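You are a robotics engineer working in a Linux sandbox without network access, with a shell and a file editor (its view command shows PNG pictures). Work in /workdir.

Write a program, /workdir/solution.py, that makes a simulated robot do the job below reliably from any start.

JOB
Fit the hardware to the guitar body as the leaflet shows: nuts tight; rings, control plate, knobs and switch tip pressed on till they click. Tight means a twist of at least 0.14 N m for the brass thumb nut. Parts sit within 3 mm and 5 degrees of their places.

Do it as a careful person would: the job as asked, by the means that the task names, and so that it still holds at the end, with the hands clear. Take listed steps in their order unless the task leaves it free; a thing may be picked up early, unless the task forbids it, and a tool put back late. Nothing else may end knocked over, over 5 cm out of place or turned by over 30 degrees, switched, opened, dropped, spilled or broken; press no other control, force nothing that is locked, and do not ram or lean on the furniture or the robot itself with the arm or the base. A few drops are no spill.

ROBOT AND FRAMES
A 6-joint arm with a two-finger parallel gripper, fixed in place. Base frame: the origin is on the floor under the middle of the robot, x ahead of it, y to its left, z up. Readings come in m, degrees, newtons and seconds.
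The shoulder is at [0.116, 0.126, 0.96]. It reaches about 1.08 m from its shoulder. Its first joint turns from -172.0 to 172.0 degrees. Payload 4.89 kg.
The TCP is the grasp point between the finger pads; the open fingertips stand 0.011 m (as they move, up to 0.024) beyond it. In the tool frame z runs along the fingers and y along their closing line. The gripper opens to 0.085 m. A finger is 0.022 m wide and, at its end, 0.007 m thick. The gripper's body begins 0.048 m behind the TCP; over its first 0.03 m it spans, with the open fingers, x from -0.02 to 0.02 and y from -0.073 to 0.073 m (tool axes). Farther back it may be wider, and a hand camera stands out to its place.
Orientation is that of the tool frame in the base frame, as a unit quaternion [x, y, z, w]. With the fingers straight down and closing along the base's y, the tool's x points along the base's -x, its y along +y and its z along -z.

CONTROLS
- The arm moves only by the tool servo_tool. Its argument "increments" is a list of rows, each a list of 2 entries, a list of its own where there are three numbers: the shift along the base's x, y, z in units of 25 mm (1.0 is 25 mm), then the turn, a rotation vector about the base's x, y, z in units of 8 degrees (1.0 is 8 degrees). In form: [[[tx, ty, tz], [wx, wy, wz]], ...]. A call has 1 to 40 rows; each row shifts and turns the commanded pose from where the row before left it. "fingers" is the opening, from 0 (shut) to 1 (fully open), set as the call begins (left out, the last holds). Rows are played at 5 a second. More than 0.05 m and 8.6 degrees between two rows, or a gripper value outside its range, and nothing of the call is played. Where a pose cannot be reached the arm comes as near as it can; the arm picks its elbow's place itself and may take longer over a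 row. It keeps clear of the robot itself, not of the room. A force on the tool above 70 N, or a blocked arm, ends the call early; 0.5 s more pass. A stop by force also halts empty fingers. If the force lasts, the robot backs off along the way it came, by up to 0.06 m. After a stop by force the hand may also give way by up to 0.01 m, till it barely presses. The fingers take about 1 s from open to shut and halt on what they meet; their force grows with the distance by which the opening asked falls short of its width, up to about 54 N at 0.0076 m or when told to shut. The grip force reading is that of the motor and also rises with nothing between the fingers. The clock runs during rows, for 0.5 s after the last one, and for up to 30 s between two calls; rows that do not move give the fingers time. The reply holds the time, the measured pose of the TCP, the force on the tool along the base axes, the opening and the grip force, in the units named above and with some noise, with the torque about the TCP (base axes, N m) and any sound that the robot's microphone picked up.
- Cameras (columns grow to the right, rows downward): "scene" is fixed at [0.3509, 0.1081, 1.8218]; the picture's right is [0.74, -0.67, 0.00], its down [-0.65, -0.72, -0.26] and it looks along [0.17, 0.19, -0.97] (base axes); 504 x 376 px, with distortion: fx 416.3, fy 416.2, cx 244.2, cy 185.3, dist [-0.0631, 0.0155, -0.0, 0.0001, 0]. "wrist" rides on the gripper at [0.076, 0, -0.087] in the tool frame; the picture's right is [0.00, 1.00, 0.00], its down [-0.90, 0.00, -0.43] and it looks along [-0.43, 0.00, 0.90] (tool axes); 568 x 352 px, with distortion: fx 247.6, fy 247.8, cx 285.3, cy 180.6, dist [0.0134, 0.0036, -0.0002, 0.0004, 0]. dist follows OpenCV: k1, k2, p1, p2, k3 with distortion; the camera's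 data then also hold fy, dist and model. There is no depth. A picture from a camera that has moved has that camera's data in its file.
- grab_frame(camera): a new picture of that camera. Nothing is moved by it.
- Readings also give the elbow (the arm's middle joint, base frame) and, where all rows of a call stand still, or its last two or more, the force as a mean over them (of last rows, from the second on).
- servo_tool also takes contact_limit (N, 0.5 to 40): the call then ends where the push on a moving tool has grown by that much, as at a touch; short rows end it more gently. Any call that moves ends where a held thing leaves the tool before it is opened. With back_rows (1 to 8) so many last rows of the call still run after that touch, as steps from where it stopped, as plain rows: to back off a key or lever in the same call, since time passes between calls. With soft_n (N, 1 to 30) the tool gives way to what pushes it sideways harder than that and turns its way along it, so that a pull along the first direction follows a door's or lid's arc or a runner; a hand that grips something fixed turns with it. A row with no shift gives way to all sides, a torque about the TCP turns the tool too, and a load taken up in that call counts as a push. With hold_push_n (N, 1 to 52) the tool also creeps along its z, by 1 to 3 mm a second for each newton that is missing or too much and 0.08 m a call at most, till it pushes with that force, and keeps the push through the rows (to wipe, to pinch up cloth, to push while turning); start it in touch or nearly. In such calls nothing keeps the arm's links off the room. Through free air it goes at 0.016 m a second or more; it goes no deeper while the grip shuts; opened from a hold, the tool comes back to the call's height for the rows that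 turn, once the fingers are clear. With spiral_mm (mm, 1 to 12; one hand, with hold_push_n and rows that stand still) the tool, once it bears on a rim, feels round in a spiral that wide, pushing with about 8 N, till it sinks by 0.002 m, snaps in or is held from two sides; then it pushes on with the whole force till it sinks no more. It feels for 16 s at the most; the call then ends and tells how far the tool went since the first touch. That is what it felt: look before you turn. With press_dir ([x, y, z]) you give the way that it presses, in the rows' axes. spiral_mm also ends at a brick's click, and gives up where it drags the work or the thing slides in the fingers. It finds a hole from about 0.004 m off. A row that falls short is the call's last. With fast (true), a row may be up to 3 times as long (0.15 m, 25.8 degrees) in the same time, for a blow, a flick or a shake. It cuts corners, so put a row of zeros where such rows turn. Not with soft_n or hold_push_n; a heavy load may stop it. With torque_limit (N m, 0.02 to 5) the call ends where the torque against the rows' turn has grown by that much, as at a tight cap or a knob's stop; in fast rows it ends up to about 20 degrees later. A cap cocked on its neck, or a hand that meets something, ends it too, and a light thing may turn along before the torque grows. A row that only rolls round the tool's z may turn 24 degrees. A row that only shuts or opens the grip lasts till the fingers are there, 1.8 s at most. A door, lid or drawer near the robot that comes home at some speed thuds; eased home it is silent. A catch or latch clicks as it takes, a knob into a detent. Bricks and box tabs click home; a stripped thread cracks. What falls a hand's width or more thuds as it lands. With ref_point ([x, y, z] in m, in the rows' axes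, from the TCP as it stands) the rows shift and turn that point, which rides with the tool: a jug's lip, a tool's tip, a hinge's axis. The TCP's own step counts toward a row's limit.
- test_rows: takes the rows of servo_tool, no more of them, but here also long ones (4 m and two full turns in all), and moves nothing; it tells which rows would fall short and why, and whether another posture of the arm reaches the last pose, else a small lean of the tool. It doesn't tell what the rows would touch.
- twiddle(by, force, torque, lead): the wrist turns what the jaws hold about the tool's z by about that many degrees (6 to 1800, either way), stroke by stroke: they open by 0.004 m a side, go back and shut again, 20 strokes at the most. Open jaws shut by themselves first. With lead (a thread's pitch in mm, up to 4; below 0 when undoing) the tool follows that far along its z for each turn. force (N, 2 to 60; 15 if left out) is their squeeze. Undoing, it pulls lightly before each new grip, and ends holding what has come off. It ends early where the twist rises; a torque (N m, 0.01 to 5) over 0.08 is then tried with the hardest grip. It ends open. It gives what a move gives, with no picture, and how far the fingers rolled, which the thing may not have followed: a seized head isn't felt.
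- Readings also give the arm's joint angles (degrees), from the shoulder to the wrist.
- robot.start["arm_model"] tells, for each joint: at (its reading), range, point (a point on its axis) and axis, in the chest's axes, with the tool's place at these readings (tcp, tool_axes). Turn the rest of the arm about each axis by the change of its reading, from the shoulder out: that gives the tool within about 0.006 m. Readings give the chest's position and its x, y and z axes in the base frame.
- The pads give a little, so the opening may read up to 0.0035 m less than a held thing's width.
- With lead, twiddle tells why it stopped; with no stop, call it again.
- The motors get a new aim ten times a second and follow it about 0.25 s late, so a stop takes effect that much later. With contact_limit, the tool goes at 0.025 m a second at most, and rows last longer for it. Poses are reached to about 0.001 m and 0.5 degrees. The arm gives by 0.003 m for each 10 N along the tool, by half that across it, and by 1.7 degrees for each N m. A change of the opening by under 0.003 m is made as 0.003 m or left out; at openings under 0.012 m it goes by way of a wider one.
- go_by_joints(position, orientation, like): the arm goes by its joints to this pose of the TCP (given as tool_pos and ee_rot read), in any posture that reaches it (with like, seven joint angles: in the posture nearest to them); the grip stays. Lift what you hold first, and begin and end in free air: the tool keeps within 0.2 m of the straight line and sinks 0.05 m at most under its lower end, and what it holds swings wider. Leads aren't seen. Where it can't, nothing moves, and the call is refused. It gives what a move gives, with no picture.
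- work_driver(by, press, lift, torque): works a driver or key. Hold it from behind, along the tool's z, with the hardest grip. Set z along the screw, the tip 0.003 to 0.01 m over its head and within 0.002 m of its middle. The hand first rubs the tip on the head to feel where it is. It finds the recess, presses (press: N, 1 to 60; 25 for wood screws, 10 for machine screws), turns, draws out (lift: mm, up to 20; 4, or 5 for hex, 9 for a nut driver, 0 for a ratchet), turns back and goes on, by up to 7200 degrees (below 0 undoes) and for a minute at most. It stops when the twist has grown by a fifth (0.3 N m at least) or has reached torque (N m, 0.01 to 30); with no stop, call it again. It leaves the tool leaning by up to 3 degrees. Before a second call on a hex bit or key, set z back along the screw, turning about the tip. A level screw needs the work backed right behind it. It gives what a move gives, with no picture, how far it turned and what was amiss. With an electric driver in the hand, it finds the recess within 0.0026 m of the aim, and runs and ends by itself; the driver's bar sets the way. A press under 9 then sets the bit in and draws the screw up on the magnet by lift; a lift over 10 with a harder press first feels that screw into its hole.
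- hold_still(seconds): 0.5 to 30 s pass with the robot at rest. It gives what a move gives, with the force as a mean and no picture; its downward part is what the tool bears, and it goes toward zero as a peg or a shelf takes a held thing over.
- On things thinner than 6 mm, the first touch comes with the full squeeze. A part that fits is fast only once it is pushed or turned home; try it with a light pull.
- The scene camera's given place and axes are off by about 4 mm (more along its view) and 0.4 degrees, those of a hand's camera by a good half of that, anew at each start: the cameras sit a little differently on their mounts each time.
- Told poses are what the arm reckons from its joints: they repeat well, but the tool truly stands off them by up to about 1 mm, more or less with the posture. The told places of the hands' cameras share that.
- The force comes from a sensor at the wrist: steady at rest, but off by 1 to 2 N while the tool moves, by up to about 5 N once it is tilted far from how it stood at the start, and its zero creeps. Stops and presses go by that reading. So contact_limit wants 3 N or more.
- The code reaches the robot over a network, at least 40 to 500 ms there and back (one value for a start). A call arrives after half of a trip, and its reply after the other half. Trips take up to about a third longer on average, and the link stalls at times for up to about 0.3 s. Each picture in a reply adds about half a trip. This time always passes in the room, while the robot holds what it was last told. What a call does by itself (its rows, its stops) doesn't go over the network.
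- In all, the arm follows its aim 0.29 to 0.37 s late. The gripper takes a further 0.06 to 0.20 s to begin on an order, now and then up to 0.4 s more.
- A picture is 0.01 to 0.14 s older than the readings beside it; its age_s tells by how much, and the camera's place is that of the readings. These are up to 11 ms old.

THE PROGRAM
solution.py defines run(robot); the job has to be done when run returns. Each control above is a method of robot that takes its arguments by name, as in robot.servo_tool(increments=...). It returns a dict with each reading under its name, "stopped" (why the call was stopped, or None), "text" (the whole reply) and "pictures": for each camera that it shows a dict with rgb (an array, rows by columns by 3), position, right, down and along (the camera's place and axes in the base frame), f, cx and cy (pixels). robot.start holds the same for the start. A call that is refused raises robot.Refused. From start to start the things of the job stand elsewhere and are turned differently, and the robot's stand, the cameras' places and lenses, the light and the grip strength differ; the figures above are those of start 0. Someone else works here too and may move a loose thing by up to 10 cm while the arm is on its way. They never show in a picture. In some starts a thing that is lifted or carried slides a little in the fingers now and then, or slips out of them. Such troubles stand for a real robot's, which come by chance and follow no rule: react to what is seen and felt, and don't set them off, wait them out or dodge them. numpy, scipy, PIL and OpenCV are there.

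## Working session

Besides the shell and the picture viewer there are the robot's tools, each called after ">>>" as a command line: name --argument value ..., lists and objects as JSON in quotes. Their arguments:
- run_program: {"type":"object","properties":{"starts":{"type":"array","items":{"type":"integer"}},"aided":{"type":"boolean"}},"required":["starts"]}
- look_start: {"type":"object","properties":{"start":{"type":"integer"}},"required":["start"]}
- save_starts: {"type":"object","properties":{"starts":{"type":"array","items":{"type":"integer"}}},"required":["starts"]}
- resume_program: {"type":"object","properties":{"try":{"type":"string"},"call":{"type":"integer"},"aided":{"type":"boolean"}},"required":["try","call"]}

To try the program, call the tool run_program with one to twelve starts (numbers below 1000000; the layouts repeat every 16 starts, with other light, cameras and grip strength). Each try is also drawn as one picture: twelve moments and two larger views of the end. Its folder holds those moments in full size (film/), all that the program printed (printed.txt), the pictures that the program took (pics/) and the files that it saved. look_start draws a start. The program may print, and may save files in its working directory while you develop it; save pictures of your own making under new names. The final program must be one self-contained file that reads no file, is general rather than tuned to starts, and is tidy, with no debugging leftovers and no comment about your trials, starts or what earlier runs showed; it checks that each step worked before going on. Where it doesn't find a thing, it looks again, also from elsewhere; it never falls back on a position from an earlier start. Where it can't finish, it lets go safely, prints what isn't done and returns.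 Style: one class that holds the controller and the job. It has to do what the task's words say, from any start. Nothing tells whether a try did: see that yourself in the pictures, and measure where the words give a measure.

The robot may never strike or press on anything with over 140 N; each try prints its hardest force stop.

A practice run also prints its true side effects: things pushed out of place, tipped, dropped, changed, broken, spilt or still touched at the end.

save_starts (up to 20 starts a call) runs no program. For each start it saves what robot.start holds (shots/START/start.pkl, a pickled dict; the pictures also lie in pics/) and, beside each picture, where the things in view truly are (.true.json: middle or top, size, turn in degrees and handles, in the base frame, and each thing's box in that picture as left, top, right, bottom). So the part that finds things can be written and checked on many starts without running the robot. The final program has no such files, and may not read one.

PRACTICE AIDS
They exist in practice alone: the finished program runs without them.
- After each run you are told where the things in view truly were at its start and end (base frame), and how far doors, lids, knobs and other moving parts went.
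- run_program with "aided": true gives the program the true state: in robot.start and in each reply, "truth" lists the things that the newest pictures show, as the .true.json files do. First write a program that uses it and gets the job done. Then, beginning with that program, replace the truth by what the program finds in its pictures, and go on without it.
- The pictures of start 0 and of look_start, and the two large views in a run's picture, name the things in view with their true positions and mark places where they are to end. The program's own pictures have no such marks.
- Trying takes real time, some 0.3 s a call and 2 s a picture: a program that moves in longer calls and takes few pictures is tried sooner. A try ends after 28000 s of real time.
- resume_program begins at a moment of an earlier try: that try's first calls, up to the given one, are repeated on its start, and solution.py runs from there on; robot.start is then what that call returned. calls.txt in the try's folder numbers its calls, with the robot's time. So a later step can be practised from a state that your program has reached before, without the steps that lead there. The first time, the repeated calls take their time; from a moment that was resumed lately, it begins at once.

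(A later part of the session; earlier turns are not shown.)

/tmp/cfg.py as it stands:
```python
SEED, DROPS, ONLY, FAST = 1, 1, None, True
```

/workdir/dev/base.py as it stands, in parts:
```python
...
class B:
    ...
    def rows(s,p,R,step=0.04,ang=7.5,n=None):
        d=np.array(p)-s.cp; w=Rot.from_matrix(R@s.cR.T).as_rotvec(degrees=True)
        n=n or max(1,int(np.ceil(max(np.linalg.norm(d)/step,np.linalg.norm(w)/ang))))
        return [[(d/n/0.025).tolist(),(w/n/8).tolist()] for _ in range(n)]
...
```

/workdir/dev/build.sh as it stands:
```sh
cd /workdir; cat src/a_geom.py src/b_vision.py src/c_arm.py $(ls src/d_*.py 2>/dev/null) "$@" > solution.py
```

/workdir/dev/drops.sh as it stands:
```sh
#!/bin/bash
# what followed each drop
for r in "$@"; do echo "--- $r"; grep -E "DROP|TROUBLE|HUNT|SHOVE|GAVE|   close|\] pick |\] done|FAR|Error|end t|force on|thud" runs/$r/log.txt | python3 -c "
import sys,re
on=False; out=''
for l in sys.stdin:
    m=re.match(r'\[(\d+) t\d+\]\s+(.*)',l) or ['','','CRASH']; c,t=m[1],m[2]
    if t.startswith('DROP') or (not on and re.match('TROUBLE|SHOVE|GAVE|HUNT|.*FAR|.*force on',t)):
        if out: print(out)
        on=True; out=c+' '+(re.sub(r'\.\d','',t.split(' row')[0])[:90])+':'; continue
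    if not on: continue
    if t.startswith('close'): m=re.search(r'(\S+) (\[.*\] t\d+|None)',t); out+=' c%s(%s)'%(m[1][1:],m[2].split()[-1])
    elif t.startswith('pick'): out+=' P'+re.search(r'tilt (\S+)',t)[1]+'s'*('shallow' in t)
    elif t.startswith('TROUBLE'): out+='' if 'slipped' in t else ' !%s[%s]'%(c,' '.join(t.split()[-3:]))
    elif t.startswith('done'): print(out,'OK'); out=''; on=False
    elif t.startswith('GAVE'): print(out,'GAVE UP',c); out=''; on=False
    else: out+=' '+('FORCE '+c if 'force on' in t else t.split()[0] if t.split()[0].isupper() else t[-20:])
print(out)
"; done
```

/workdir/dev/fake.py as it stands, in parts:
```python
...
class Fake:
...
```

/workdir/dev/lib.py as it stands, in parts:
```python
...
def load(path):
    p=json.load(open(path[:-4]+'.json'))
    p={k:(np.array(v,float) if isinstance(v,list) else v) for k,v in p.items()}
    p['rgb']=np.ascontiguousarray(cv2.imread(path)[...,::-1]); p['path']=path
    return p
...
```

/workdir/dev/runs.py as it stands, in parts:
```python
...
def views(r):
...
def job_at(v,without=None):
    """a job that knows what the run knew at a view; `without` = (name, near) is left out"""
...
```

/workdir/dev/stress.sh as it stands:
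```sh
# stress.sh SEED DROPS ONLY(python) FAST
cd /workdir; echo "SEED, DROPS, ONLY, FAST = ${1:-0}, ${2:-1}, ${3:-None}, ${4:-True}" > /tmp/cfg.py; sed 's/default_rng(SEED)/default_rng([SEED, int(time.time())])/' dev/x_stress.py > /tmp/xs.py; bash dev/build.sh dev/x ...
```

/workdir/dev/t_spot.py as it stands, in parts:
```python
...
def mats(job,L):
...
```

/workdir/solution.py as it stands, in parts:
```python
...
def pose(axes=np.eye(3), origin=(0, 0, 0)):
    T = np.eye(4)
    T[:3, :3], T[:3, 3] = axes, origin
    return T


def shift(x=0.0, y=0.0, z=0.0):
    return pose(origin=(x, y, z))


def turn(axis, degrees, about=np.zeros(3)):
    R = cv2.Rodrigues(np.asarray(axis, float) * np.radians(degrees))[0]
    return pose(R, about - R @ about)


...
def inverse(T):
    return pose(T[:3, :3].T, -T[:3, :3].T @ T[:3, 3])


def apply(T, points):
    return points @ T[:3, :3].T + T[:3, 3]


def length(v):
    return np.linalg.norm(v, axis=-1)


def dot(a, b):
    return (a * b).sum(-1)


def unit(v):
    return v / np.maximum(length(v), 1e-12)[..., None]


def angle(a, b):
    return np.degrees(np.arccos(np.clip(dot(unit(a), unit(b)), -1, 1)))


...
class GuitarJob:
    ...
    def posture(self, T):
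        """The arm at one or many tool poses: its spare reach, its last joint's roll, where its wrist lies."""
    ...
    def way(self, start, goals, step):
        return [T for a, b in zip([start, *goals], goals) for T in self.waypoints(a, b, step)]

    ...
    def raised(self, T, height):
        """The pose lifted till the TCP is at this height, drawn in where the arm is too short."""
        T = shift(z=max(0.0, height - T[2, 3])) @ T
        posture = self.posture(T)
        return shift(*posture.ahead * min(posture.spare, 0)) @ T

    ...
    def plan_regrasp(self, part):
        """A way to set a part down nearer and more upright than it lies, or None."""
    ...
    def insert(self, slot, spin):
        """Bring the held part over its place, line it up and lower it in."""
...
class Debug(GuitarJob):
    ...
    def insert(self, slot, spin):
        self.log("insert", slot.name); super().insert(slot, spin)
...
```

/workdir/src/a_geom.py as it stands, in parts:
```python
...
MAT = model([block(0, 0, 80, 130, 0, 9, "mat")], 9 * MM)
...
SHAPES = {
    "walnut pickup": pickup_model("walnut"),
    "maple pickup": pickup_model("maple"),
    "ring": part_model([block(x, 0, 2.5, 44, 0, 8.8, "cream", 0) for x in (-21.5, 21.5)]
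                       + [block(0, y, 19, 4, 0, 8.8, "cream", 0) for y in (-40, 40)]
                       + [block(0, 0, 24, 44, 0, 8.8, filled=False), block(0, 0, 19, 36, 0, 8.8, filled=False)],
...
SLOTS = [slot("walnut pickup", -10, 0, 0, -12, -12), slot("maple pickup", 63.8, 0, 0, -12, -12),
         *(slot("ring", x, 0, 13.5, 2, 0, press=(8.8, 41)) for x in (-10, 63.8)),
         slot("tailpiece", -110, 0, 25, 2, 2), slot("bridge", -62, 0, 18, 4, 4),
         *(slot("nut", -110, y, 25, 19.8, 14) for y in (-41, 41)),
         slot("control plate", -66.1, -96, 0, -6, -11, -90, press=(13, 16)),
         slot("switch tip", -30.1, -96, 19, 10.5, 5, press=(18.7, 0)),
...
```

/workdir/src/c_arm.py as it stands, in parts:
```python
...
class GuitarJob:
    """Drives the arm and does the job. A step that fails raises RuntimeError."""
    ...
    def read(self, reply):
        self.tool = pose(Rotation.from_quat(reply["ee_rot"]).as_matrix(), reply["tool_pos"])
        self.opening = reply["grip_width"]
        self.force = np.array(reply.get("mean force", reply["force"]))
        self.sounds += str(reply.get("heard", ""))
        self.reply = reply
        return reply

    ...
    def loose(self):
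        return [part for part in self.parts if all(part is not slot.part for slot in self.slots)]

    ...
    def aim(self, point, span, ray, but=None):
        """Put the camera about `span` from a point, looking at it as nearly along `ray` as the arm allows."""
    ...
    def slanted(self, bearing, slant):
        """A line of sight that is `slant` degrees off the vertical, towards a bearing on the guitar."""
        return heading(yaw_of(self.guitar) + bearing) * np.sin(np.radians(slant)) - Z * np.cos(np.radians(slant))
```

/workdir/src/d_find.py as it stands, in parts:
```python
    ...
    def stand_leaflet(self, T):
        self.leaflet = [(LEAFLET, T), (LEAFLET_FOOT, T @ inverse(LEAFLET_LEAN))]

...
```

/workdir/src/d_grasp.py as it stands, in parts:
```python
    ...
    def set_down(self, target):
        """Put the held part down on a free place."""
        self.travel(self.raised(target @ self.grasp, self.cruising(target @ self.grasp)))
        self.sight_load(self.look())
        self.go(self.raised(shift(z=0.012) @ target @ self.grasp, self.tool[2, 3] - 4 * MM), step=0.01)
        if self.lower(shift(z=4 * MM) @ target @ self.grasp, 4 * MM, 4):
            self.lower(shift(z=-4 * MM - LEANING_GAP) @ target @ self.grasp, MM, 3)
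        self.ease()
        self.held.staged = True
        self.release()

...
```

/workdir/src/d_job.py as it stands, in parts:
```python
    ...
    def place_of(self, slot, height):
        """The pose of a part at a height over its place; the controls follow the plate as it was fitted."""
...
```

```bash
cd /workdir; for r in 029_start6 029_start8; do echo $r; grep "pick \|set_down\|close\|TROUBLE\|DROP\|done\|inhand" runs/$r/log.txt | cut -c1-135; done
```

```text
029_start6
[36 t106]    close bridge 0.55 [0.414, 0.687, 0.746] t90 3
[36 t106] pick bridge [0.414, 0.687, 0.746] t90 c66 w11+12 tilt 0/50 tip [3.5, 37.5, 5.5] 
[47 t134] set_down [-364.4, 7.2, -23.7] [1.0, 0.0, 1.0]
[49 t141]    inhand [-0.1, -0.0, 0.1] [0.0, 0.1, 0.2] [0.64, 0.64, 0.6, 0.53, 0.45, 0.51, 0.45, 0.37, 0.37] w10.7 
[59 t166]    close bridge 0.63 [0.431, 0.654, 0.755] t0 2
[59 t166] pick bridge [0.431, 0.654, 0.755] t0 c9 w14+12 tilt 0/0 tip [0.0, 0.0, 1.5] 
[68 t195] DROP bridge [-356.4, 25.5, -4.2] lean 58 h 0.02 row
[78 t224]    close bridge 0.63 [0.451, 0.66, 0.755] t0 2
[78 t224] pick bridge [0.451, 0.66, 0.755] t0 c9 w14+12 tilt 0/0 tip [0.0, 0.0, 1.5] 
[87 t246]    inhand [-0.4, -0.0, -0.1] [-0.0, -0.4, 0.1] [0.6, 0.6, 0.4, 0.4, 0.41, 0.4, 0.44, 0.36, 0.37] w13.9 
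[89 t248]    inhand [0.0, 0.0, -0.0] [-0.0, -0.1, 0.1] [0.6, 0.6, 0.6, 0.42, 0.44, 0.4, 0.45, 0.37, 0.34] w13.9 
[105 t277] done  cpu 9
[109 t286]    close control plate 0.74 [0.458, 0.582, 0.763] t0 2
[113 t303] DROP plate knocked row
[117 t309]    close control plate 0.41 [0.469, 0.571, 0.763] t66 2
[123 t343]    close control plate 0.50 [0.469, 0.571, 0.763] t66 3
[123 t343] pick contro [0.469, 0.571, 0.763] t66 c58 w13+12 tilt 28/52 tip [3.6, -8.9, 6.5] 
[133 t385] set_down [-269.3, -40.5, -21.8] [1.0, 0.0, 1.0]
[135 t388]    inhand [-0.9, -0.2, -0.2] [-0.0, 0.0, -0.0] [0.46, 0.42, 0.43, 0.43, 0.43, 0.47, 0.51, 0.45, 0.52] w13.9 
[145 t410]    close control plate 0.76 [0.472, 0.553, 0.763] t0 2
[145 t410] pick contro [0.472, 0.553, 0.763] t0 c9 w30+12 tilt 0/0 tip [0.0, 0.0, 7.6] 
[155 t435]    inhand [-1.0, -0.4, -0.1] [0.1, -0.2, 0.3] [0.62, 0.59, 0.53, 0.29, 0.18, 0.53, 0.5, 0.23, 0.21] w29.9 
[157 t437]    inhand [-0.0, 0.1, -0.2] [0.1, 0.1, 0.1] [0.64, 0.65, 0.65, 0.64, 0.26, 0.57, 0.56, 0.31, 0.18] w29.9 
[183 t487] done snap cpu 8
029_start8
[36 t103]    close bridge 0.55 [0.357, 0.712, 0.747] t90 3
[36 t103] pick bridge [0.357, 0.712, 0.747] t90 c67 w11+12 tilt 0/50 tip [3.5, 37.5, 5.5] 
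[45 t125] set_down [-306.3, -109.9, -23.7] [1.0, 0.0, 1.0]
[47 t131]    inhand [-0.1, 0.5, 7.2] [0.0, -0.0, -0.0] [0.49, 0.54, 0.62, 0.62, 0.62, 0.65, 0.46, 0.53, 0.38] w10.8 
[57 t152]    close bridge 0.48 [0.42, 0.629, 0.756] t0 2
[57 t152] pick bridge [0.42, 0.629, 0.756] t0 c10 w14+12 tilt 0/0 tip [0.0, 0.0, 1.5] 
[66 t179] DROP bridge [-282.3, -109.4, -5.2] lean 58 h 0.02 row
[76 t201]    close bridge 0.59 [0.445, 0.616, 0.756] t0 2
[76 t201] pick bridge [0.445, 0.616, 0.756] t0 c10 w14+12 tilt 0/0 tip [0.0, 0.0, 1.5] 
[85 t223]    inhand [-0.1, 1.0, -0.0] [0.0, -0.1, -0.1] [0.63, 0.63, 0.51, 0.42, 0.41, 0.41, 0.42, 0.33, 0.34] w13.9 
[87 t225]    inhand [0.0, 0.1, -0.0] [0.0, -0.0, 0.0] [0.63, 0.63, 0.51, 0.41, 0.41, 0.42, 0.46, 0.38, 0.36] w13.9 
[101 t250] done  cpu 8
[105 t258]    close control plate 0.63 [0.469, 0.677, 0.764] t0 2
[109 t273] DROP plate knocked row
[113 t282]    close control plate 0.51 [0.461, 0.669, 0.76] t122 2
[119 t304]    close control plate 0.46 [0.458, 0.666, 0.763] t66 3
[119 t304] pick contro [0.458, 0.666, 0.763] t66 c59 w13+12 tilt 28/52 tip [-3.6, 8.9, 6.5] 
[129 t340] set_down [-308.4, -74.8, -21.8] [-1.0, 0.0, 1.0]
[131 t345]    inhand [-3.0, 0.7, 10.9] [0.1, 0.1, -0.3] [0.38, 0.37, 0.49, 0.5, 0.51, 0.4, 0.38, 0.38, 0.36] w14.4 
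[141 t366]    close control plate 0.58 [0.44, 0.66, 0.764] t0 2
[145 t382]    close control plate 0.65 [0.439, 0.66, 0.764] t0 2
[145 t382] pick contro [0.439, 0.66, 0.764] t0 c9 w30+12 tilt 0/0 tip [0.0, 0.0, 7.6] 
[156 t410]    inhand [0.5, 1.1, 0.1] [-0.1, 0.6, -0.0] [0.62, 0.61, 0.61, 0.32, 0.24, 0.54, 0.58, 0.26, 0.16] w30.0 
[158 t411]    inhand [0.8, -0.0, -0.1] [-0.1, -0.4, 0.0] [0.66, 0.65, 0.65, 0.36, 0.3, 0.67, 0.65, 0.24, 0.17] w30.0 
[192 t470] done snap cpu 18
```

```bash
cd /workdir && sed -i 's/shift(z=-4 \* MM - LEANING_GAP) @ target/shift(z=-0.015) @ target/' src/d_grasp.py && bash dev/stress.sh 1 1 None True
```

```text
(no output)
```

>>> run_program --starts '[1,5,9,11]'

```text
start 1: the program ran to its end; ended at 1718 s after 750 calls; force stops 0; side effects: none; picture: runs/030_start1/film.png
truly, at the start (base frame, m): guitar body middle [0.588, 0.497, 0.773], turned -48.0 degrees; maple pickup middle [0.856, 0.356, 0.762], turned 40.0 degrees; walnut pickup middle [0.924, 0.28, 0.761], turned 178.0 degrees; bridge middle [0.37, 0.827, 0.754], turned 41.0 degrees; tailpiece middle [0.439, 0.764, 0.755], turned -52.0 degrees; pickup ring middle [0.742, 0.279, 0.753], turned -46.0 degrees; pickup ring middle [0.823, 0.221, 0.753], turned 65.0 degrees; brass thumb nut middle [0.452, 0.709, 0.755], turned -52.0 degrees; brass thumb nut middle [0.416, 0.847, 0.755], turned -177.0 degrees; control plate middle [0.384, 0.656, 0.764], turned 123.0 degrees; wooden knob middle [0.22, 0.697, 0.748], turned 4.0 degrees; wooden knob middle [0.319, 0.655, 0.757], turned 27.0 degrees; switch tip middle [0.281, 0.789, 0.746], turned -63.0 degrees
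truly, at the end (base frame, m): guitar body middle [0.587, 0.496, 0.773], turned -47.0 degrees; maple pickup middle [0.632, 0.45, 0.781], turned -47.0 degrees; walnut pickup middle [0.582, 0.504, 0.781], turned -47.0 degrees; bridge middle [0.546, 0.542, 0.791], turned 133.0 degrees; tailpiece middle [0.514, 0.577, 0.788], turned -47.0 degrees; pickup ring middle [0.582, 0.504, 0.785], turned 133.0 degrees; pickup ring middle [0.632, 0.449, 0.785], turned 133.0 degrees; brass thumb nut middle [0.484, 0.549, 0.806], turned -88.0 degrees; brass thumb nut middle [0.544, 0.605, 0.806], turned 174.0 degrees; control plate middle [0.473, 0.48, 0.784], turned -47.0 degrees; wooden knob middle [0.473, 0.48, 0.793], turned -2.0 degrees; wooden knob middle [0.449, 0.506, 0.793], turned 20.0 degrees; switch tip middle [0.498, 0.453, 0.794], turned -148.0 degrees; hardware board middle [0.385, 0.723, 0.744], turned -52.0 degrees; guitar leaflet middle [0.815, 0.73, 0.873], turned -41.0 degrees
[750] end t1718 cpu 262

start 5: the program ran to its end; ended at 2304 s after 974 calls; force stops 1, the hardest at 470 N; side effects: pressed on project bench with the arm or base; picture: runs/030_start5/film.png
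truly, at the start (base frame, m): guitar body middle [0.579, 0.488, 0.773], turned -45.0 degrees; maple pickup middle [0.847, 0.317, 0.762], turned -18.0 degrees; walnut pickup middle [0.895, 0.236, 0.76], turned -110.0 degrees; bridge middle [0.301, 0.774, 0.747], turned 137.0 degrees; tailpiece middle [0.395, 0.741, 0.755], turned -45.0 degrees; pickup ring middle [0.701, 0.247, 0.753], turned -167.0 degrees; pickup ring middle [0.774, 0.187, 0.753], turned -45.0 degrees; brass thumb nut middle [0.414, 0.612, 0.746], turned 163.0 degrees; brass thumb nut middle [0.524, 0.741, 0.746], turned 161.0 degrees; control plate middle [0.329, 0.675, 0.764], turned -45.0 degrees; wooden knob middle [0.241, 0.601, 0.749], turned 122.0 degrees; wooden knob middle [0.221, 0.643, 0.757], turned -120.0 degrees; switch tip middle [0.237, 0.716, 0.746], turned 120.0 degrees; hardware board middle [0.346, 0.693, 0.744], turned -45.0 degrees
truly, at the end (base frame, m): guitar body middle [0.577, 0.487, 0.773], turned -45.0 degrees; maple pickup middle [0.625, 0.443, 0.781], turned -45.0 degrees; walnut pickup middle [0.572, 0.495, 0.781], turned 136.0 degrees; bridge middle [0.535, 0.531, 0.791], turned 135.0 degrees; tailpiece middle [0.501, 0.565, 0.788], turned -45.0 degrees; pickup ring middle [0.571, 0.495, 0.785], turned -45.0 degrees; pickup ring middle [0.624, 0.443, 0.785], turned -44.0 degrees; brass thumb nut middle [0.471, 0.536, 0.806], turned 137.0 degrees; brass thumb nut middle [0.529, 0.594, 0.806], turned 112.0 degrees; control plate middle [0.464, 0.466, 0.784], turned -45.0 degrees; wooden knob middle [0.464, 0.466, 0.793], turned 53.0 degrees; wooden knob middle [0.438, 0.491, 0.793], turned -157.0 degrees; switch tip middle [0.49, 0.441, 0.794], turned 40.0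 degrees; hardware board middle [0.523, 0.778, 0.744], turned -66.0 degrees
[300] SHOVE bridge [0.489, 0.576, 0.786] t0
[749] TROUBLE in recover the hand has met something
[753] TROUBLE in recover the arm fell short of its goal
[974] end t2304 cpu 359

start 9: the program ran to its end; ended at 1717 s after 796 calls; force stops 1, the hardest at 70 N; side effects: none; picture: runs/030_start9/film.png
truly, at the start (base frame, m): guitar body middle [0.615, 0.523, 0.773], turned -45.0 degrees; maple pickup middle [0.828, 0.391, 0.762], turned -42.0 degrees; walnut pickup middle [0.981, 0.32, 0.753], turned 156.0 degrees; bridge middle [0.392, 0.838, 0.756], turned -127.0 degrees; tailpiece middle [0.43, 0.776, 0.755], turned -45.0 degrees; pickup ring middle [0.741, 0.295, 0.753], turned -42.0 degrees; pickup ring middle [0.801, 0.241, 0.753], turned -42.0 degrees; brass thumb nut middle [0.476, 0.675, 0.746], turned 46.0 degrees; brass thumb nut middle [0.535, 0.771, 0.748], turned -20.0 degrees; control plate middle [0.364, 0.711, 0.764], turned -45.0 degrees; wooden knob middle [0.284, 0.764, 0.748], turned 93.0 degrees; wooden knob middle [0.364, 0.576, 0.748], turned 107.0 degrees; switch tip middle [0.342, 0.791, 0.755], turned 144.0 degrees; pickup board middle [0.808, 0.309, 0.744], turned -42.0 degrees
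truly, at the end (base frame, m): guitar body middle [0.613, 0.518, 0.773], turned -48.0 degrees; maple pickup middle [0.658, 0.472, 0.781], turned 133.0 degrees; walnut pickup middle [0.608, 0.526, 0.781], turned -47.0 degrees; bridge middle [0.573, 0.564, 0.791], turned 133.0 degrees; tailpiece middle [0.539, 0.6, 0.788], turned -47.0 degrees; pickup ring middle [0.608, 0.526, 0.785], turned 133.0 degrees; pickup ring middle [0.658, 0.472, 0.785], turned 133.0 degrees; brass thumb nut middle [0.51, 0.573, 0.806], turned 20.0 degrees; brass thumb nut middle [0.57, 0.628, 0.806], turned -70.0 degrees; control plate middle [0.502, 0.499, 0.79], turned -47.0 degrees; wooden knob middle [0.284, 0.764, 0.748], turned 93.0 degrees; wooden knob middle [0.364, 0.576, 0.748], turned 107.0 degrees; switch tip middle [0.341, 0.792, 0.755], turned 129.0 degrees; hardware board middle [0.382, 0.728, 0.744], turned -45.0 degrees; guitar leaflet middle [0.824, 0.728, 0.873], turned -48.0 degrees; pickup board middle [0.808, 0.309, 0.744], turned -42.0 degrees
[133]    guitar [1.7, -4.4, -0.2, -0.0, 0.0, -1.9] [0.35, 0.72, 0.25, 0.3]
[795] GAVE UP control plate
[796] end t1717 cpu 204

start 11: the program ran to its end; ended at 1445 s after 579 calls; force stops 0; side effects: none; picture: runs/030_start11/film.png
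truly, at the start (base frame, m): guitar body middle [0.685, 0.452, 0.773], turned -45.0 degrees; maple pickup middle [0.935, 0.3, 0.762], turned 110.0 degrees; walnut pickup middle [1.002, 0.206, 0.76], turned -67.0 degrees; bridge middle [0.472, 0.74, 0.756], turned -45.0 degrees; tailpiece middle [0.539, 0.6, 0.746], turned 143.0 degrees; pickup ring middle [0.835, 0.206, 0.753], turned -38.0 degrees; pickup ring middle [0.901, 0.148, 0.753], turned -66.0 degrees; brass thumb nut middle [0.502, 0.632, 0.755], turned 0.0 degrees; brass thumb nut middle [0.509, 0.837, 0.746], turned -4.0 degrees; control plate middle [0.435, 0.64, 0.764], turned -45.0 degrees; wooden knob middle [0.393, 0.544, 0.757], turned -121.0 degrees; wooden knob middle [0.406, 0.742, 0.748], turned -158.0 degrees; switch tip middle [0.558, 0.683, 0.755], turned -19.0 degrees
truly, at the end (base frame, m): guitar body middle [0.685, 0.453, 0.773], turned -45.0 degrees; maple pickup middle [0.731, 0.409, 0.781], turned -45.0 degrees; walnut pickup middle [0.679, 0.461, 0.781], turned 135.0 degrees; bridge middle [0.643, 0.498, 0.791], turned -45.0 degrees; tailpiece middle [0.609, 0.532, 0.788], turned 135.0 degrees; pickup ring middle [0.679, 0.461, 0.785], turned 135.0 degrees; pickup ring middle [0.732, 0.409, 0.785], turned -45.0 degrees; brass thumb nut middle [0.58, 0.502, 0.806], turned -8.0 degrees; brass thumb nut middle [0.606, 0.617, 0.749], turned -29.0 degrees; control plate middle [0.435, 0.64, 0.764], turned -45.0 degrees; wooden knob middle [0.393, 0.544, 0.757], turned -121.0 degrees; wooden knob middle [0.406, 0.742, 0.748], turned -158.0 degrees; switch tip middle [0.558, 0.681, 0.755], turned -108.0 degrees; yellow patch lead middle [1.132, 0.411, 0.748]; yellow plug middle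 [1.193, 0.322, 0.751], turned 45.0 degrees; black cable mat middle [1.177, 0.421, 0.742], turned -45.0 degrees
[489] SHOVE nut [0.598, 0.611, 0.749] t90
[571] SHOVE nut [1.193, 0.319, 0.749] t90
[579] s = super().look_closely(part, bearing)
  File "solution.py", line 1251, in look_closely
    views = [self.aim(centre, 0.165, ray, but=part) for ray in rays]
  File "solution.py", line 990, in aim
    cost[usable] += 40 * (self.gaps(lines, self.things(but), horizon=MM) < 0).any(1)
  File "solution.py", line 922, in gaps
    gap, low, high = flat[:, 2] - (table or self.table), flat.min(0), flat.max(0)
    return umr_minimum(a, axis, None, out, keepdims, initial, where)
ValueError: zero-size array to reduction operation minimum which has no identity
[579] end t1444 cpu 294
```

```bash
cd /workdir; bash dev/drops.sh 030_start1 030_start5 030_start9 030_start11 | cut -c1-420
```

```text
--- 030_start1
52 DROP walnut pickup [221, 59, 24]: HUNT c.53(t13) P13/0 OK
102 DROP maple pickup [210, 68, 19]: HUNT c.46(t0) P0/0 OK
158 DROP ring [21, -3, 35]: !170[in its place] c.85(t0) c.85(t0) P0/0 OK
231 DROP ring [362, -13, 12]: HUNT c.97(t0) P0/0 OK
296 DROP tailpiece [-111, 0, 35]: !308[in its place] c.66(t4) P4/0 OK
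351 DROP bridge [-177, 20, 43]: HUNT c.60(t13) P13/0 OK
415 DROP nut [-110, -40, 45]: OK
439 DROP nut [-301, 91, 45]: HUNT c.62(t0) P0/0 OK
486 DROP control plate [-142, -75, 46]: HUNT c.41(t66) P28/52 c.70(t0) P0/0 OK
573 DROP switch tip [-162, -37, 14]: HUNT c.48(t0) P0/0 OK
635 DROP knob [-274, -91, 36]: HUNT c.82(t0) P0/0 OK
692 DROP knob [-113, -100, 35]: !704[in its place] c.40(t1) c.48(t0) P1/0 OK

--- 030_start5
44 DROP walnut pickup [397, 43, 24]: HUNT c.73(t9) P9/0 OK
93 DROP maple pickup [243, 49, 18]: HUNT c.64(t0) P0/0 OK
141 DROP ring [138, -47, 36]: HUNT c.94(t0) P0/0 OK
209 DROP ring [63, 0, 26]: OK
241 DROP tailpiece [-110, 1, 36]: OK
263 TROUBLE the fingers did not close on the bridge: c.63(t8) P16/0
278 DROP bridge [-132, 1, 47]: !290[in its place] c.59(t0) c.64(t0) SHOVE c.70(t0) P25/25 OK
345 DROP nut [-157, -35, 45]: !357[in its place] c.17(t76) HUNT c.50(t0) P0/0 OK
412 DROP nut [-164, 90, 45]: !424[in its place] c.08(t98) HUNT c.39(t0) P0/0 !471[in its place] c.34(t179) c.41(t171) P72/10 c.68(t89) P15/75 c.87(t0) P0/0 OK
572 DROP control plate [-211, -65, 19]: HUNT c.81(t0) P8/0 OK
646 DROP switch tip [-405, -87, 21]: HUNT c.60(t90) P15/75 c.90(t0) P0/0 OK
729 DROP knob [-307, -131, 18]: HUNT c.62(t179) P70/20 !744[of its goal] FORCE 747 !747[the measured one] !749[has met something] !753[of its goal] c.03(t0) HUNT c.35(t0) c.38(t0) P0/0 FORCE 808 OK
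819 HUNT knob 0: c.49(t90) P0/0
846 DROP knob [-264, 63, 25]: HUNT c.16(t90) HUNT c.10(t179) HUNT c.08(t90) !886[was not found] HUNT c.36(t89) c.45(t89) P20/70 FORCE 923 c.17(t0) P0/0 FORCE 954 FORCE 966 OK

--- 030_start9
30 HUNT walnut pickup 0: c.63(t0) P25/25
48 DROP walnut pickup [388, 111, 36]: HUNT c.68(t0) P15/15 OK
95 DROP maple pickup [198, 41, 18]: HUNT c.60(t0) P0/0 !133[body has moved] c.01(t0) P0/0 OK
189 DROP ring [141, -36, 35]: HUNT c.75(t19) P17/5 OK
264 DROP ring [65, 0, 25]: OK
300 DROP tailpiece [-110, -0, 35]: OK
322 DROP bridge [-124, 11, 45]: !334[in its place] c.08(t0) HUNT c.65(t0) P0/0 OK
385 DROP nut [-158, -17, 46]: HUNT c.53(t0) P0/0 OK
434 DROP nut [-160, 69, 39]: HUNT c.35(t90) P15/0 c.67(t90) P15/75 c.85(t0) P0/0 OK
527 DROP control plate [-213, -68, 20]: HUNT c.75(t0) P0/0 !582[in its place] c.69(t7) P7/0 !655[not click home] !680[not click home] !704[not click home] !726[not click home] !748[not click home] !769[not click home] FORCE 782 !793[not click home] GAVE UP 795

--- 030_start11
44 DROP walnut pickup [152, 16, 33]: HUNT c.58(t0) P0/0 OK
98 DROP maple pickup [86, 6, 25]: !110[in its place] c.62(t0) c.50(t0) P0/0 OK
166 DROP ring [-11, -1, 26]: OK
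199 DROP ring [87, -5, 35]: !211[in its place] c.72(t19) c.68(t19) P19/0 OK
276 DROP tailpiece [-204, -1, 46]: 7 F [0.5, -0.5, 0.1] HUNT c.63(t0) P8/0 OK
331 DROP bridge [-184, 21, 46]: HUNT c.46(t107) P18/50 c.68(t2) P2/0 OK
401 DROP nut [-110, -41, 45]: OK
413 HUNT nut 0: c.62(t0) P25/25
431 DROP nut [-175, 82, 46]: HUNT c.07(t90) HUNT c.08(t89) HUNT c.27(t89) c.28(t90) SHOVE c.14(t80) HUNT c.06(t0) HUNT c.20(t90) c.18(t90) SHOVE !571[of the nut] c.20(t90) CRASH end t1444 cpu 294
```

```bash
cd /workdir && awk -F'[][ ]' '$2>=715 && $2<=775' runs/030_start5/log.txt | cut -c1-230; sed -n '735,756p' runs/030_start5/calls.txt | cut -c1-200
```

```text
[720 t1667]    close knob 0.54 [0.24, 0.6, 0.748] t90 3
[720 t1667] pick knob [0.24, 0.6, 0.748] t90 c58 w18+12 tilt 20/70 tip [-3.9, 0.0, 14.6] 
[724 t1678]    lower [-323.1, -172.8, 17.9] -> [-322.9, -173.1, -10.3] free F [-1.0, 0.4, -0.2]
[728 t1685]    picked w17.5 edges [0.63, 0.64] moved [0.0, -0.0, -0.4] off [-0.3, 0.0, 0.0, 0.0, -0.1, 0.0]
[728 t1685] set_down [-308.0, -126.0, -31.0] [0.0, 0.0, 1.0]
[729 t1689] DROP knob [-307.5, -131.5, 18.9] row 17 of 29
[731 t1692] TROUBLE the knob has slipped out of the fingers
[733 t1696] ==== fill knob
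[733 t1696] HUNT knob 0
[737 t1705]    cand knob ['0.69 [0.246, 0.644, 0.756] t179', '0.20 [0.227, 0.635, 0.775] t0']
[741 t1717]    close knob 0.62 [0.246, 0.644, 0.756] t179 2
[741 t1717] pick knob [0.246, 0.644, 0.756] t179 c52 w18+12 tilt 70/20 tip [-3.9, 0.0, 1.4] 
[742 t1726]    reply None {'out of reach, approached as far as the arm can': "row 16 (row 16: the arm would meet the robot's body; short by 0.001 m and 7.0 degrees)"} tcp [-357.8, -134.9, 63.0] w30.5 F [-0.7, 2.0, -2.5]
[743 t1727]    reply None {'out of reach, approached as far as the arm can': "row 3 (row 3: the arm would meet the robot's body; short by 0.012 m and 5.0 degrees)"} tcp [-360.1, -136.3, 40.4] w30.5 F [-0.7, 1.7, -2.6]
[744 t1728]    reply None {'out of reach, approached as far as the arm can': "row 1 (row 1: the arm would meet the robot's body; short by 0.014 m and 6.0 degrees)"} tcp [-360.1, -136.2, 40.3] w30.5 F [-0.3, 1.9, -2.3]
[744 t1728]    picked w30.5 edges [] moved [0.0, 0.0, 0.0] off 
[744 t1728] TROUBLE the arm fell short of its goal
[746 t1732] ==== fill knob
[747 t1734]    reply stopped in row 1: the force on the tool passed its limit at 470 N (the readings are from after the stop); the  {'the forearm leant on something, up to 229 N': '', 'hardest press of base, trunk or arm so far': 
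[747 t1734] TROUBLE the arm was stopped: stopped in row 1: the force on the tool passed its limit at 470 N (the readings are from after the stop); the commanded pose is now the measured one
[748 t1736]    reply stopped in row 2: the arm was blocked; the commanded pose is now the measured one {'the forearm leant on something, up to 530 N': '', 'hardest press of base, trunk or arm so far': '315 N'} tcp [-316.5, 112.0, 
[749 t1737]    reply None {'out of reach, approached as far as the arm can': 'row 1 (row 1: joint 5 at its end (1 is at the shoulder); short by 0.007 m and 0.0 degrees)', 'the forearm leant on something, up to 19 N': '', 'hardest 
[749 t1737] TROUBLE in recover the hand has met something
[750 t1739]    reply stopped in row 2: the arm was blocked; the commanded pose is now the measured one {'the forearm leant on something, up to 54 N': '', 'hardest press of base, trunk or arm so far': '315 N'} tcp [-317.8, 118.8, 4
[751 t1741]    reply None {'the forearm leant on something, up to 29 N': '', 'hardest press of base, trunk or arm so far': '315 N'} tcp [-314.4, 115.9, 80.4] w65.9 F [1.4, 5.0, -5.8]
[752 t1742]    reply None {'out of reach, approached as far as the arm can': 'row 1 (row 1: joint 5 at its end (1 is at the shoulder); short by 0.006 m and 4.0 degrees)', 'hardest press of base, trunk or arm so far': '315 N'} tcp 
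[753 t1743]    reply None {'hardest press of base, trunk or arm so far': '315 N'} tcp [-315.7, 119.6, 79.7] w65.9 F [-0.4, 1.3, -3.5]
[753 t1743] TROUBLE in recover the arm fell short of its goal
[754 t1745]    reply None {'hardest press of base, trunk or arm so far': '315 N'} tcp [-315.5, 119.8, 79.7] w74.0 F [0.2, 2.3, -4.0]
[755 t1747]    reply None {'hardest press of base, trunk or arm so far': '315 N'} tcp [-316.1, 120.3, 109.6] w74.0 F [-0.2, 1.8, -4.3]
[755 t1747] ==== fill knob
[756 t1752]    reply None {'hardest press of base, trunk or arm so far': '315 N'} tcp [-352.3, -121.7, 46.4] w84.8 F [0.5, 1.1, -0.8]
[758 t1756]    reply None {'hardest press of base, trunk or arm so far': '315 N'} tcp [-359.3, -153.2, 34.1] w84.8 F [0.1, 1.2, -0.3]
[759 t1756]    cand knob ['0.03 [0.229, 0.627, 0.756] t0', '0.03 [0.266, 0.649, 0.756] t0']
[759 t1756]    close knob 0.03 [0.233, 0.605, 0.747] t0 2
[759 t1756] HUNT knob 0
[760 t1767]    reply None {'hardest press of base, trunk or arm so far': '315 N'} tcp [-353.4, -134.3, 116.1] w84.8 F [1.1, 0.8, -1.3]
[762 t1772]    reply None {'hardest press of base, trunk or arm so far': '315 N'} tcp [-372.5, -138.0, 116.2] w84.8 F [0.9, 0.8, -0.7]
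[763 t1772]    cand knob ['0.12 [0.121, 0.628, 0.748] t90', '0.11 [0.063, 0.686, 0.748] t90']
[764 t1779]    reply None {'hardest press of base, trunk or arm so far': '315 N'} tcp [-350.8, -101.1, 116.5] w84.8 F [-0.1, 0.6, -0.5]
[766 t1785]    reply None {'hardest press of base, trunk or arm so far': '315 N'} tcp [-369.7, -105.1, 116.8] w84.8 F [0.8, 0.7, -0.4]
[767 t1785]    cand knob ['0.52 [0.366, 0.758, 0.756] t0', '0.13 [0.349, 0.773, 0.756] t0']
[768 t1789]    reply None {'hardest press of base, trunk or arm so far': '315 N'} tcp [-349.5, 67.8, 45.0] w84.8 F [0.5, 1.0, -0.6]
[770 t1793]    reply None {'hardest press of base, trunk or arm so far': '315 N'} tcp [-329.7, 43.6, 34.0] w84.8 F [0.5, 1.2, -0.6]
[771 t1793]    close knob 0.35 [0.37, 0.764, 0.747] t0 2
[772 t1798]    reply None {'hardest press of base, trunk or arm so far': '315 N'} tcp [-370.8, 31.6, 33.4] w84.8 F [0.0, 1.2, -0.5]
[774 t1801]    reply None {'hardest press of base, trunk or arm so far': '315 N'} tcp [-339.7, 60.3, 24.5] w84.8 F [1.0, 1.0, -0.5]
[775 t1801]    close knob 0.38 [0.37, 0.764, 0.747] t0 2
[775 t1801] pick knob [0.37, 0.764, 0.747] t0 c18 w18+12 tilt 0/0 tip [0.0, 0.0, 9.5] 
735 1700.2 s grab_frame
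736 1705.4 s servo_tool
737 1705.6 s grab_frame
738 1712.9 s servo_tool
739 1713.1 s grab_frame
740 1716.8 s servo_tool
741 1717.0 s grab_frame
742 1725.8 s servo_tool
743 1727.2 s servo_tool
744 1728.2 s servo_tool
745 1730.0 s servo_tool
746 1731.7 s servo_tool
747 1734.0 s servo_tool
748 1736.2 s servo_tool
749 1737.2 s servo_tool
750 1739.1 s servo_tool
751 1740.9 s servo_tool
752 1741.9 s servo_tool
753 1743.2 s servo_tool
754 1745.0 s servo_tool
755 1746.9 s servo_tool
756 1752.4 s servo_tool
```

```bash
cd /workdir && ls runs/030_start5; grep -E "^\[(747|748|749|750|752) " runs/030_start5/log.txt | cut -c1-600 | grep reply; cat dev/fake.py | head -30; python3 - <<'E'
import pickle,numpy as np
s=pickle.load(open('/workdir/shots/5/start.pkl','rb'))
np.set_printoptions(precision=3,suppress=True)
for k,v in s['arm_model'].items(): print(k,np.array(v).tolist())
print(s['joint angles'],s['elbow'],s['tool_pos']); print(s['text'][:1500])
E
```

```text
calls.txt
film
film.png
log.txt
pics
printed.txt
solution.py
views.pkl
[747 t1734]    reply stopped in row 1: the force on the tool passed its limit at 470 N (the readings are from after the stop); the  {'the forearm leant on something, up to 229 N': '', 'hardest press of base, trunk or arm so far': '201 N'} tcp [-335.6, -6.6, 29.5] w50.5 F [142.9, 108.2, -141.4]
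[748 t1736]    reply stopped in row 2: the arm was blocked; the commanded pose is now the measured one {'the forearm leant on something, up to 530 N': '', 'hardest press of base, trunk or arm so far': '315 N'} tcp [-316.5, 112.0, 49.1] w57.5 F [15.1, 15.3, -8.7]
[749 t1737]    reply None {'out of reach, approached as far as the arm can': 'row 1 (row 1: joint 5 at its end (1 is at the shoulder); short by 0.007 m and 0.0 degrees)', 'the forearm leant on something, up to 19 N': '', 'hardest press of base, trunk or arm so far': '315 N'} tcp [-316.6, 112.8, 50.2] w57.5 F [4.3, 7.9, -9.2]
[750 t1739]    reply stopped in row 2: the arm was blocked; the commanded pose is now the measured one {'the forearm leant on something, up to 54 N': '', 'hardest press of base, trunk or arm so far': '315 N'} tcp [-317.8, 118.8, 49.8] w65.6 F [4.3, 4.2, -6.8]
[752 t1742]    reply None {'out of reach, approached as far as the arm can': 'row 1 (row 1: joint 5 at its end (1 is at the shoulder); short by 0.006 m and 4.0 degrees)', 'hardest press of base, trunk or arm so far': '315 N'} tcp [-314.7, 116.0, 80.4] w65.9 F [0.8, 3.4, -4.7]
import pickle,sys,numpy as np
sys.path.insert(0,'/workdir')
class Fake:
    def __init__(s,n=15): s.start=pickle.load(open(f'/workdir/shots/{n}/start.pkl','rb'))
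at [39.68, 0.6, 0.0, 98.02, 98.61, 89.99, 39.67]
range [[-170.0, 170.0], [-95.0, 112.0], [0.0, 0.0], [2.0, 164.0], [-66.0, 273.0], [-170.0, 170.0], [-175.0, 175.0]]
point [[0.06, 0.0, 0.0], [-0.0281, 0.1062, 0.0], [-0.0281, 0.1062, 0.0], [0.059, 0.0082, 0.425], [0.3572, 0.2557, 0.3662], [0.2762, 0.3534, 0.3662], [0.3531, 0.4173, 0.2662]]
axis [[0.0, 0.0, 1.0], [-0.6385, 0.7696, 0.0], [0.0, 0.0, 0.0], [-0.6385, 0.7696, 0.0], [0.6385, -0.7696, 0.0], [-0.7696, -0.6385, 0.0003], [-0.0003, -0.0001, -1.0]]
slides [False, False, False, False, False, False, False]
tcp [0.353, 0.4173, 0.1241]
tool_axes [[-1.0, -0.0002, 0.0003], [-0.0002, 1.0, -0.0001], [-0.0003, -0.0001, -1.0]]
[39.7, 0.6, 0.0, 98.0, 98.6, 90.0, 39.7] [0.0591, 0.0081, 1.385] [0.3529, 0.4174, 1.0839]
t: 0.0
tool_pos: [0.3529, 0.4174, 1.0839]
ee_rot: [0.0, 1.0, 0.0, 0.0]
force: [0.1, 0.2, 0.0]
moment: [-0.03, 0.02, 0.0]
grip_width: 0.0853
gripper_force: 0.0
joint angles: [39.7, 0.6, 0.0, 98.0, 98.6, 90.0, 39.7]
elbow: [0.0591, 0.0081, 1.385]
chest position: [-0.0, -0.0, 0.96]
chest axes: [[1.0, 0.0, 0.0], [0.0, 1.0, 0.0], [0.0, 0.0, 1.0]]
```

```bash
cd /workdir && bash dev/build.sh && cat > dev/ik.py <<'E'
from solution import *
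def joints(job,T):
    """the six joint readings of the usual posture"""
    arm=job.arm; p=job.posture(T); knuckle,wrist=p.joints[...,1,:],p.joints[...,2,:]; z=T[...,:3,2]
    side=np.cross(Z,p.ahead); r,h=dot(wrist-arm.base,p.ahead),wrist[...,2]-arm.base[2]; d=np.hypot(r,h)
    elbow=np.degrees(np.arccos(np.clip((d*d-arm.upper**2-arm.fore**2)/(2*arm.upper*arm.fore),-1,1)))
    sh=np.degrees(np.arctan2(r,h)-np.arctan2(arm.fore*np.sin(np.radians(elbow)),arm.upper+arm.fore*np.cos(np.radians(elbow))))
    link=unit(knuckle-wrist); pitch=np.degrees(np.arctan2(link[...,2],dot(link,p.ahead)))
    return np.stack([np.degrees(np.arctan2(p.ahead[...,1],p.ahead[...,0])),sh,elbow,sh+elbow+pitch,angle(z,side),p.roll],-1)
E
cat > dev/t9.py <<'E'
import sys,time; sys.path.insert(0,'/workdir/dev')
from runs import *
from ik import joints
np.set_printoptions(precision=1,suppress=True,linewidth=150)
V=views('030_start5'); job=job_at(V[741]); print(joints(job,job.tool),job.robot.start['joint angles'])
job.tool=V[741].e['tool']; job.opening=.085
for c in (739,741): print(c,joints(job,V[c].e['tool']))
part=min([p for p in job.parts if p.name=='knob'],key=lambda p:length(p.pose[:2,3]-[.246,.644]))
part.pose=shift(.246,.644,.765)@turn(X,180)
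plan=job.plan_regrasp(part); print(plan.cost,angle(plan.take[:3,2],-Z),joints(job,plan.take),joints(job,plan.target@plan.grasp))
goal=job.raised(plan.take,plan.take[2,3]+.035)
for T in job.way(job.tool,[goal],.04): print(joints(job,T),apply(inverse(job.guitar),T[:3,3])*1e3)
E
python3 dev/t9.py
```

```text
[ 76.9  -1.5 104.8 103.2  90.2  77. ] [76.8, -1.6, 0.0, 104.8, 103.2, 90.2, 77.0]
739 [ 60.8  36.9  89.1 125.9  89.8  45.5]
741 [ 62.6  32.9 103.3 146.4  90.3 -27. ]
52.097567542453326 70.0 [  83.5   59.3   94.7  171.4  159.  -108.6] [ 67.3  53.7  63.7 101.3 102.1 143.8]
[ 64.2  33.2 103.7 148.7  94.3 -32.1] [-345.  -137.3   33.1]
[ 65.8  33.7 104.1 150.8  98.5 -37.2] [-346.  -137.3   32.7]
[ 67.4  34.4 104.3 152.8 102.7 -42.3] [-347.1 -137.3   32.3]
[ 69.1  35.2 104.4 154.7 107.  -47.4] [-348.1 -137.3   31.9]
[ 70.6  36.1 104.3 156.4 111.3 -52.5] [-349.1 -137.3   31.5]
[ 72.2  37.3 104.2 157.9 115.7 -57.6] [-350.2 -137.3   31.1]
[ 73.7  38.5 103.9 159.4 120.  -62.7] [-351.2 -137.3   30.7]
[ 75.1  39.9 103.5 160.7 124.4 -67.8] [-352.3 -137.3   30.3]
[ 76.5  41.5 103.  161.9 128.8 -72.9] [-353.3 -137.3   29.9]
[ 77.8  43.1 102.3 163.1 133.2 -78. ] [-354.4 -137.3   29.5]
[ 79.   44.9 101.6 164.1 137.5 -83.1] [-355.4 -137.3   29.1]
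[ 80.1  46.7 100.7 165.  141.9 -88.2] [-356.5 -137.2   28.7]
[ 81.1  48.7  99.7 165.9 146.2 -93.3] [-357.5 -137.2   28.3]
[ 82.   50.7  98.6 166.8 150.5 -98.4] [-358.5 -137.2   27.9]
[  82.8   52.9   97.4  167.6  154.8 -103.5] [-359.6 -137.2   27.5]
[  83.5   55.1   96.1  168.6  159.  -108.6] [-360.6 -137.2   27.1]
```

```bash
cd /workdir && cat > dev/mkstate.py <<'E'
"""mkstate.py RUN CALL > code that rebuilds the job as it stood at that view, for resume_program"""
import sys; sys.path.insert(0,'/workdir/dev')
from runs import *
from fake import Fake
e=views(sys.argv[1]).info[int(sys.argv[2])]; s=Fake().start
print("\n\nimport time\nSTATE =",dict(things=[(n,T.round(6).tolist()) for n,T in e['things']],tone=e['tone'].tolist(),mount=(inverse(e['cam'][0])@e['pose']).tolist(),camera=(inverse(e['tool'])@e['cam'][0]).tolist(),arm={k:np.array(v).tolist() for k,v in vars(GuitarJob(Fake()).arm).items()}))
print('''
def revive(cls, robot):
    job = cls.__new__(cls); job.robot, job.sounds = robot, ""; job.guitar = None; job.read(robot.start)
    job.arm = Record(**{k: np.array(v) for k, v in STATE["arm"].items()}); job.camera = np.array(STATE["camera"]); job.mount = Record(pose=np.array(STATE["mount"]))
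    job.tone = np.float32(STATE["tone"]); job.mats = []; job.slots = [Record(**vars(s)) for s in SLOTS]
    job.parts = [Record(name=s.name, shape=SHAPES[s.name], pose=None, seen=None, mistaken=[], staged=False, leaned=False, misses=0) for s in SLOTS]
    job.snags, job.held, job.grasp, job.width, job.sag, job.grasps, job.tare = [], None, None, 0.0, 0.0, {}, job.force
    for n, T in STATE["things"]:
        T = np.array(T)
        if n == "guitar": job.guitar = T; job.table = T[2, 3] - 0.04
        elif n == "mat": job.mats.append((MAT, T))
        elif n == "leaflet": job.stand_leaflet(T)
        else: p = [p for p in job.parts if p.name == n and p.pose is None][0]; p.pose, p.seen = T, apply(T, p.shape.centre)
    for s in job.slots:
        for p in job.loose():
            if not s.part and p.name == s.name and p.pose is not None and length(p.pose[:3, 3] - job.place_of(s, s.seat)[:3, 3]) < 0.007: s.part, s.done = p, True
    return job
''')
E
python3 dev/mkstate.py 030_start5 741 > /tmp/state.py; cat > /tmp/x.py <<'E'
def run(robot):
    job = revive(GuitarJob, robot); print(robot.start["joint angles"], robot.start["tool_pos"], robot.start["ee_rot"])
    def play(rows, **o):
        print(len(rows), np.round(rows[0], 2).tolist(), np.round(rows[1], 2).tolist()); print(robot.test_rows(increments=rows[:40])["text"][:900])
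        for r in rows[:3]:
            t = robot.test_rows(increments=[r]); print("T", {k: v for k, v in t.items() if k != "text"})
            job.read(robot.servo_tool(increments=[r])); print(job.reply["joint angles"], job.reply["stopped"], job.reply["t"], job.reply["tool_pos"])
            if job.reply["stopped"]: break
        raise KeyboardInterrupt
    job.play = play
    try: job.aim(np.array([.246, .644, .756]), 0.165, job.slanted(60, 15))
    except KeyboardInterrupt: pass
E
bash dev/build.sh /tmp/state.py /tmp/x.py; python3 -c "import solution"
```

```text
(no output)
```

>>> resume_program --try "030_start5" --call 746

```text
start 5: the program ran to its end; ended at 1736 s after 7 calls; force stops 0; side effects: none; picture: runs/031_start5/film.png
truly, at the start (base frame, m): guitar body middle [0.579, 0.488, 0.773], turned -45.0 degrees; maple pickup middle [0.847, 0.317, 0.762], turned -18.0 degrees; walnut pickup middle [0.895, 0.236, 0.76], turned -110.0 degrees; bridge middle [0.301, 0.774, 0.747], turned 137.0 degrees; tailpiece middle [0.395, 0.741, 0.755], turned -45.0 degrees; pickup ring middle [0.701, 0.247, 0.753], turned -167.0 degrees; pickup ring middle [0.774, 0.187, 0.753], turned -45.0 degrees; brass thumb nut middle [0.414, 0.612, 0.746], turned 163.0 degrees; brass thumb nut middle [0.524, 0.741, 0.746], turned 161.0 degrees; control plate middle [0.329, 0.675, 0.764], turned -45.0 degrees; wooden knob middle [0.241, 0.601, 0.749], turned 122.0 degrees; wooden knob middle [0.221, 0.643, 0.757], turned -120.0 degrees; switch tip middle [0.237, 0.716, 0.746], turned 120.0 degrees; hardware board middle [0.346, 0.693, 0.744], turned -45.0 degrees
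truly, at the end (base frame, m): guitar body middle [0.579, 0.487, 0.773], turned -45.0 degrees; maple pickup middle [0.626, 0.443, 0.781], turned -45.0 degrees; walnut pickup middle [0.573, 0.495, 0.781], turned 136.0 degrees; bridge middle [0.536, 0.531, 0.791], turned 135.0 degrees; tailpiece middle [0.502, 0.565, 0.788], turned -45.0 degrees; pickup ring middle [0.573, 0.495, 0.785], turned -45.0 degrees; pickup ring middle [0.625, 0.443, 0.785], turned -44.0 degrees; brass thumb nut middle [0.473, 0.536, 0.806], turned 137.0 degrees; brass thumb nut middle [0.53, 0.595, 0.806], turned 112.0 degrees; control plate middle [0.465, 0.466, 0.784], turned -45.0 degrees; wooden knob middle [0.246, 0.644, 0.757], turned 64.0 degrees; wooden knob middle [0.223, 0.643, 0.757], turned -120.0 degrees; switch tip middle [0.491, 0.441, 0.794], turned 40.0 degrees; hardware board middle [0.349, 0.691, 0.744], turned -45.0 degrees; red plug middle [0.449, 0.995, 0.751], turned 45.0 degrees; red patch lead middle [0.538, 0.935, 0.748]
[83.1, 47.8, 0.0, 95.6, 150.8, 157.0, -93.2] [0.2279, 0.6446, 0.8496] [0.831, -0.063, 0.553, -0.005]
26 [[0.0, 0.0, 0.0], [0.0, 0.0, 0.0]] [[0.07, 0.01, -0.01], [0.77, 0.31, -0.34]]
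every row is in reach
T {'stopped': None, 'every row is in reach': '', 'pictures': {}}
[83.1, 47.8, 0.0, 95.6, 150.8, 157.0, -93.2] None 1733.2 [0.2279, 0.6446, 0.8495]
T {'stopped': None, 'every row is in reach': '', 'pictures': {}}
[82.4, 46.7, 0.0, 95.6, 149.9, 154.0, -87.0] None 1734.3 [0.2303, 0.6451, 0.8495]
T {'stopped': None, 'every row is in reach': '', 'pictures': {}}
[81.8, 45.6, 0.0, 96.0, 150.0, 151.0, -81.5] None 1735.5 [0.2311, 0.6456, 0.849]
```

```bash
cd /workdir; cat > /tmp/x.py <<'E'
def run(robot):
    job = revive(GuitarJob, robot)
    def play(rows, **o):
        print(len(rows), o, np.round(rows, 2).tolist()); print(robot.test_rows(increments=rows[:40])["text"][:900])
        job.read(robot.servo_tool(increments=rows[:40], **o)); print(job.reply["text"])
        raise KeyboardInterrupt
    job.play = play
    part = min([p for p in job.parts if p.name == "knob"], key=lambda p: length(p.pose[:2, 3] - [.246, .644]))
    try: job.aim(np.array([.246, .644, .756]), 0.165, job.slanted(60, 15), but=part)
    except KeyboardInterrupt: pass
E
bash dev/build.sh /tmp/state.py /tmp/x.py
```

```text
(no output)
```

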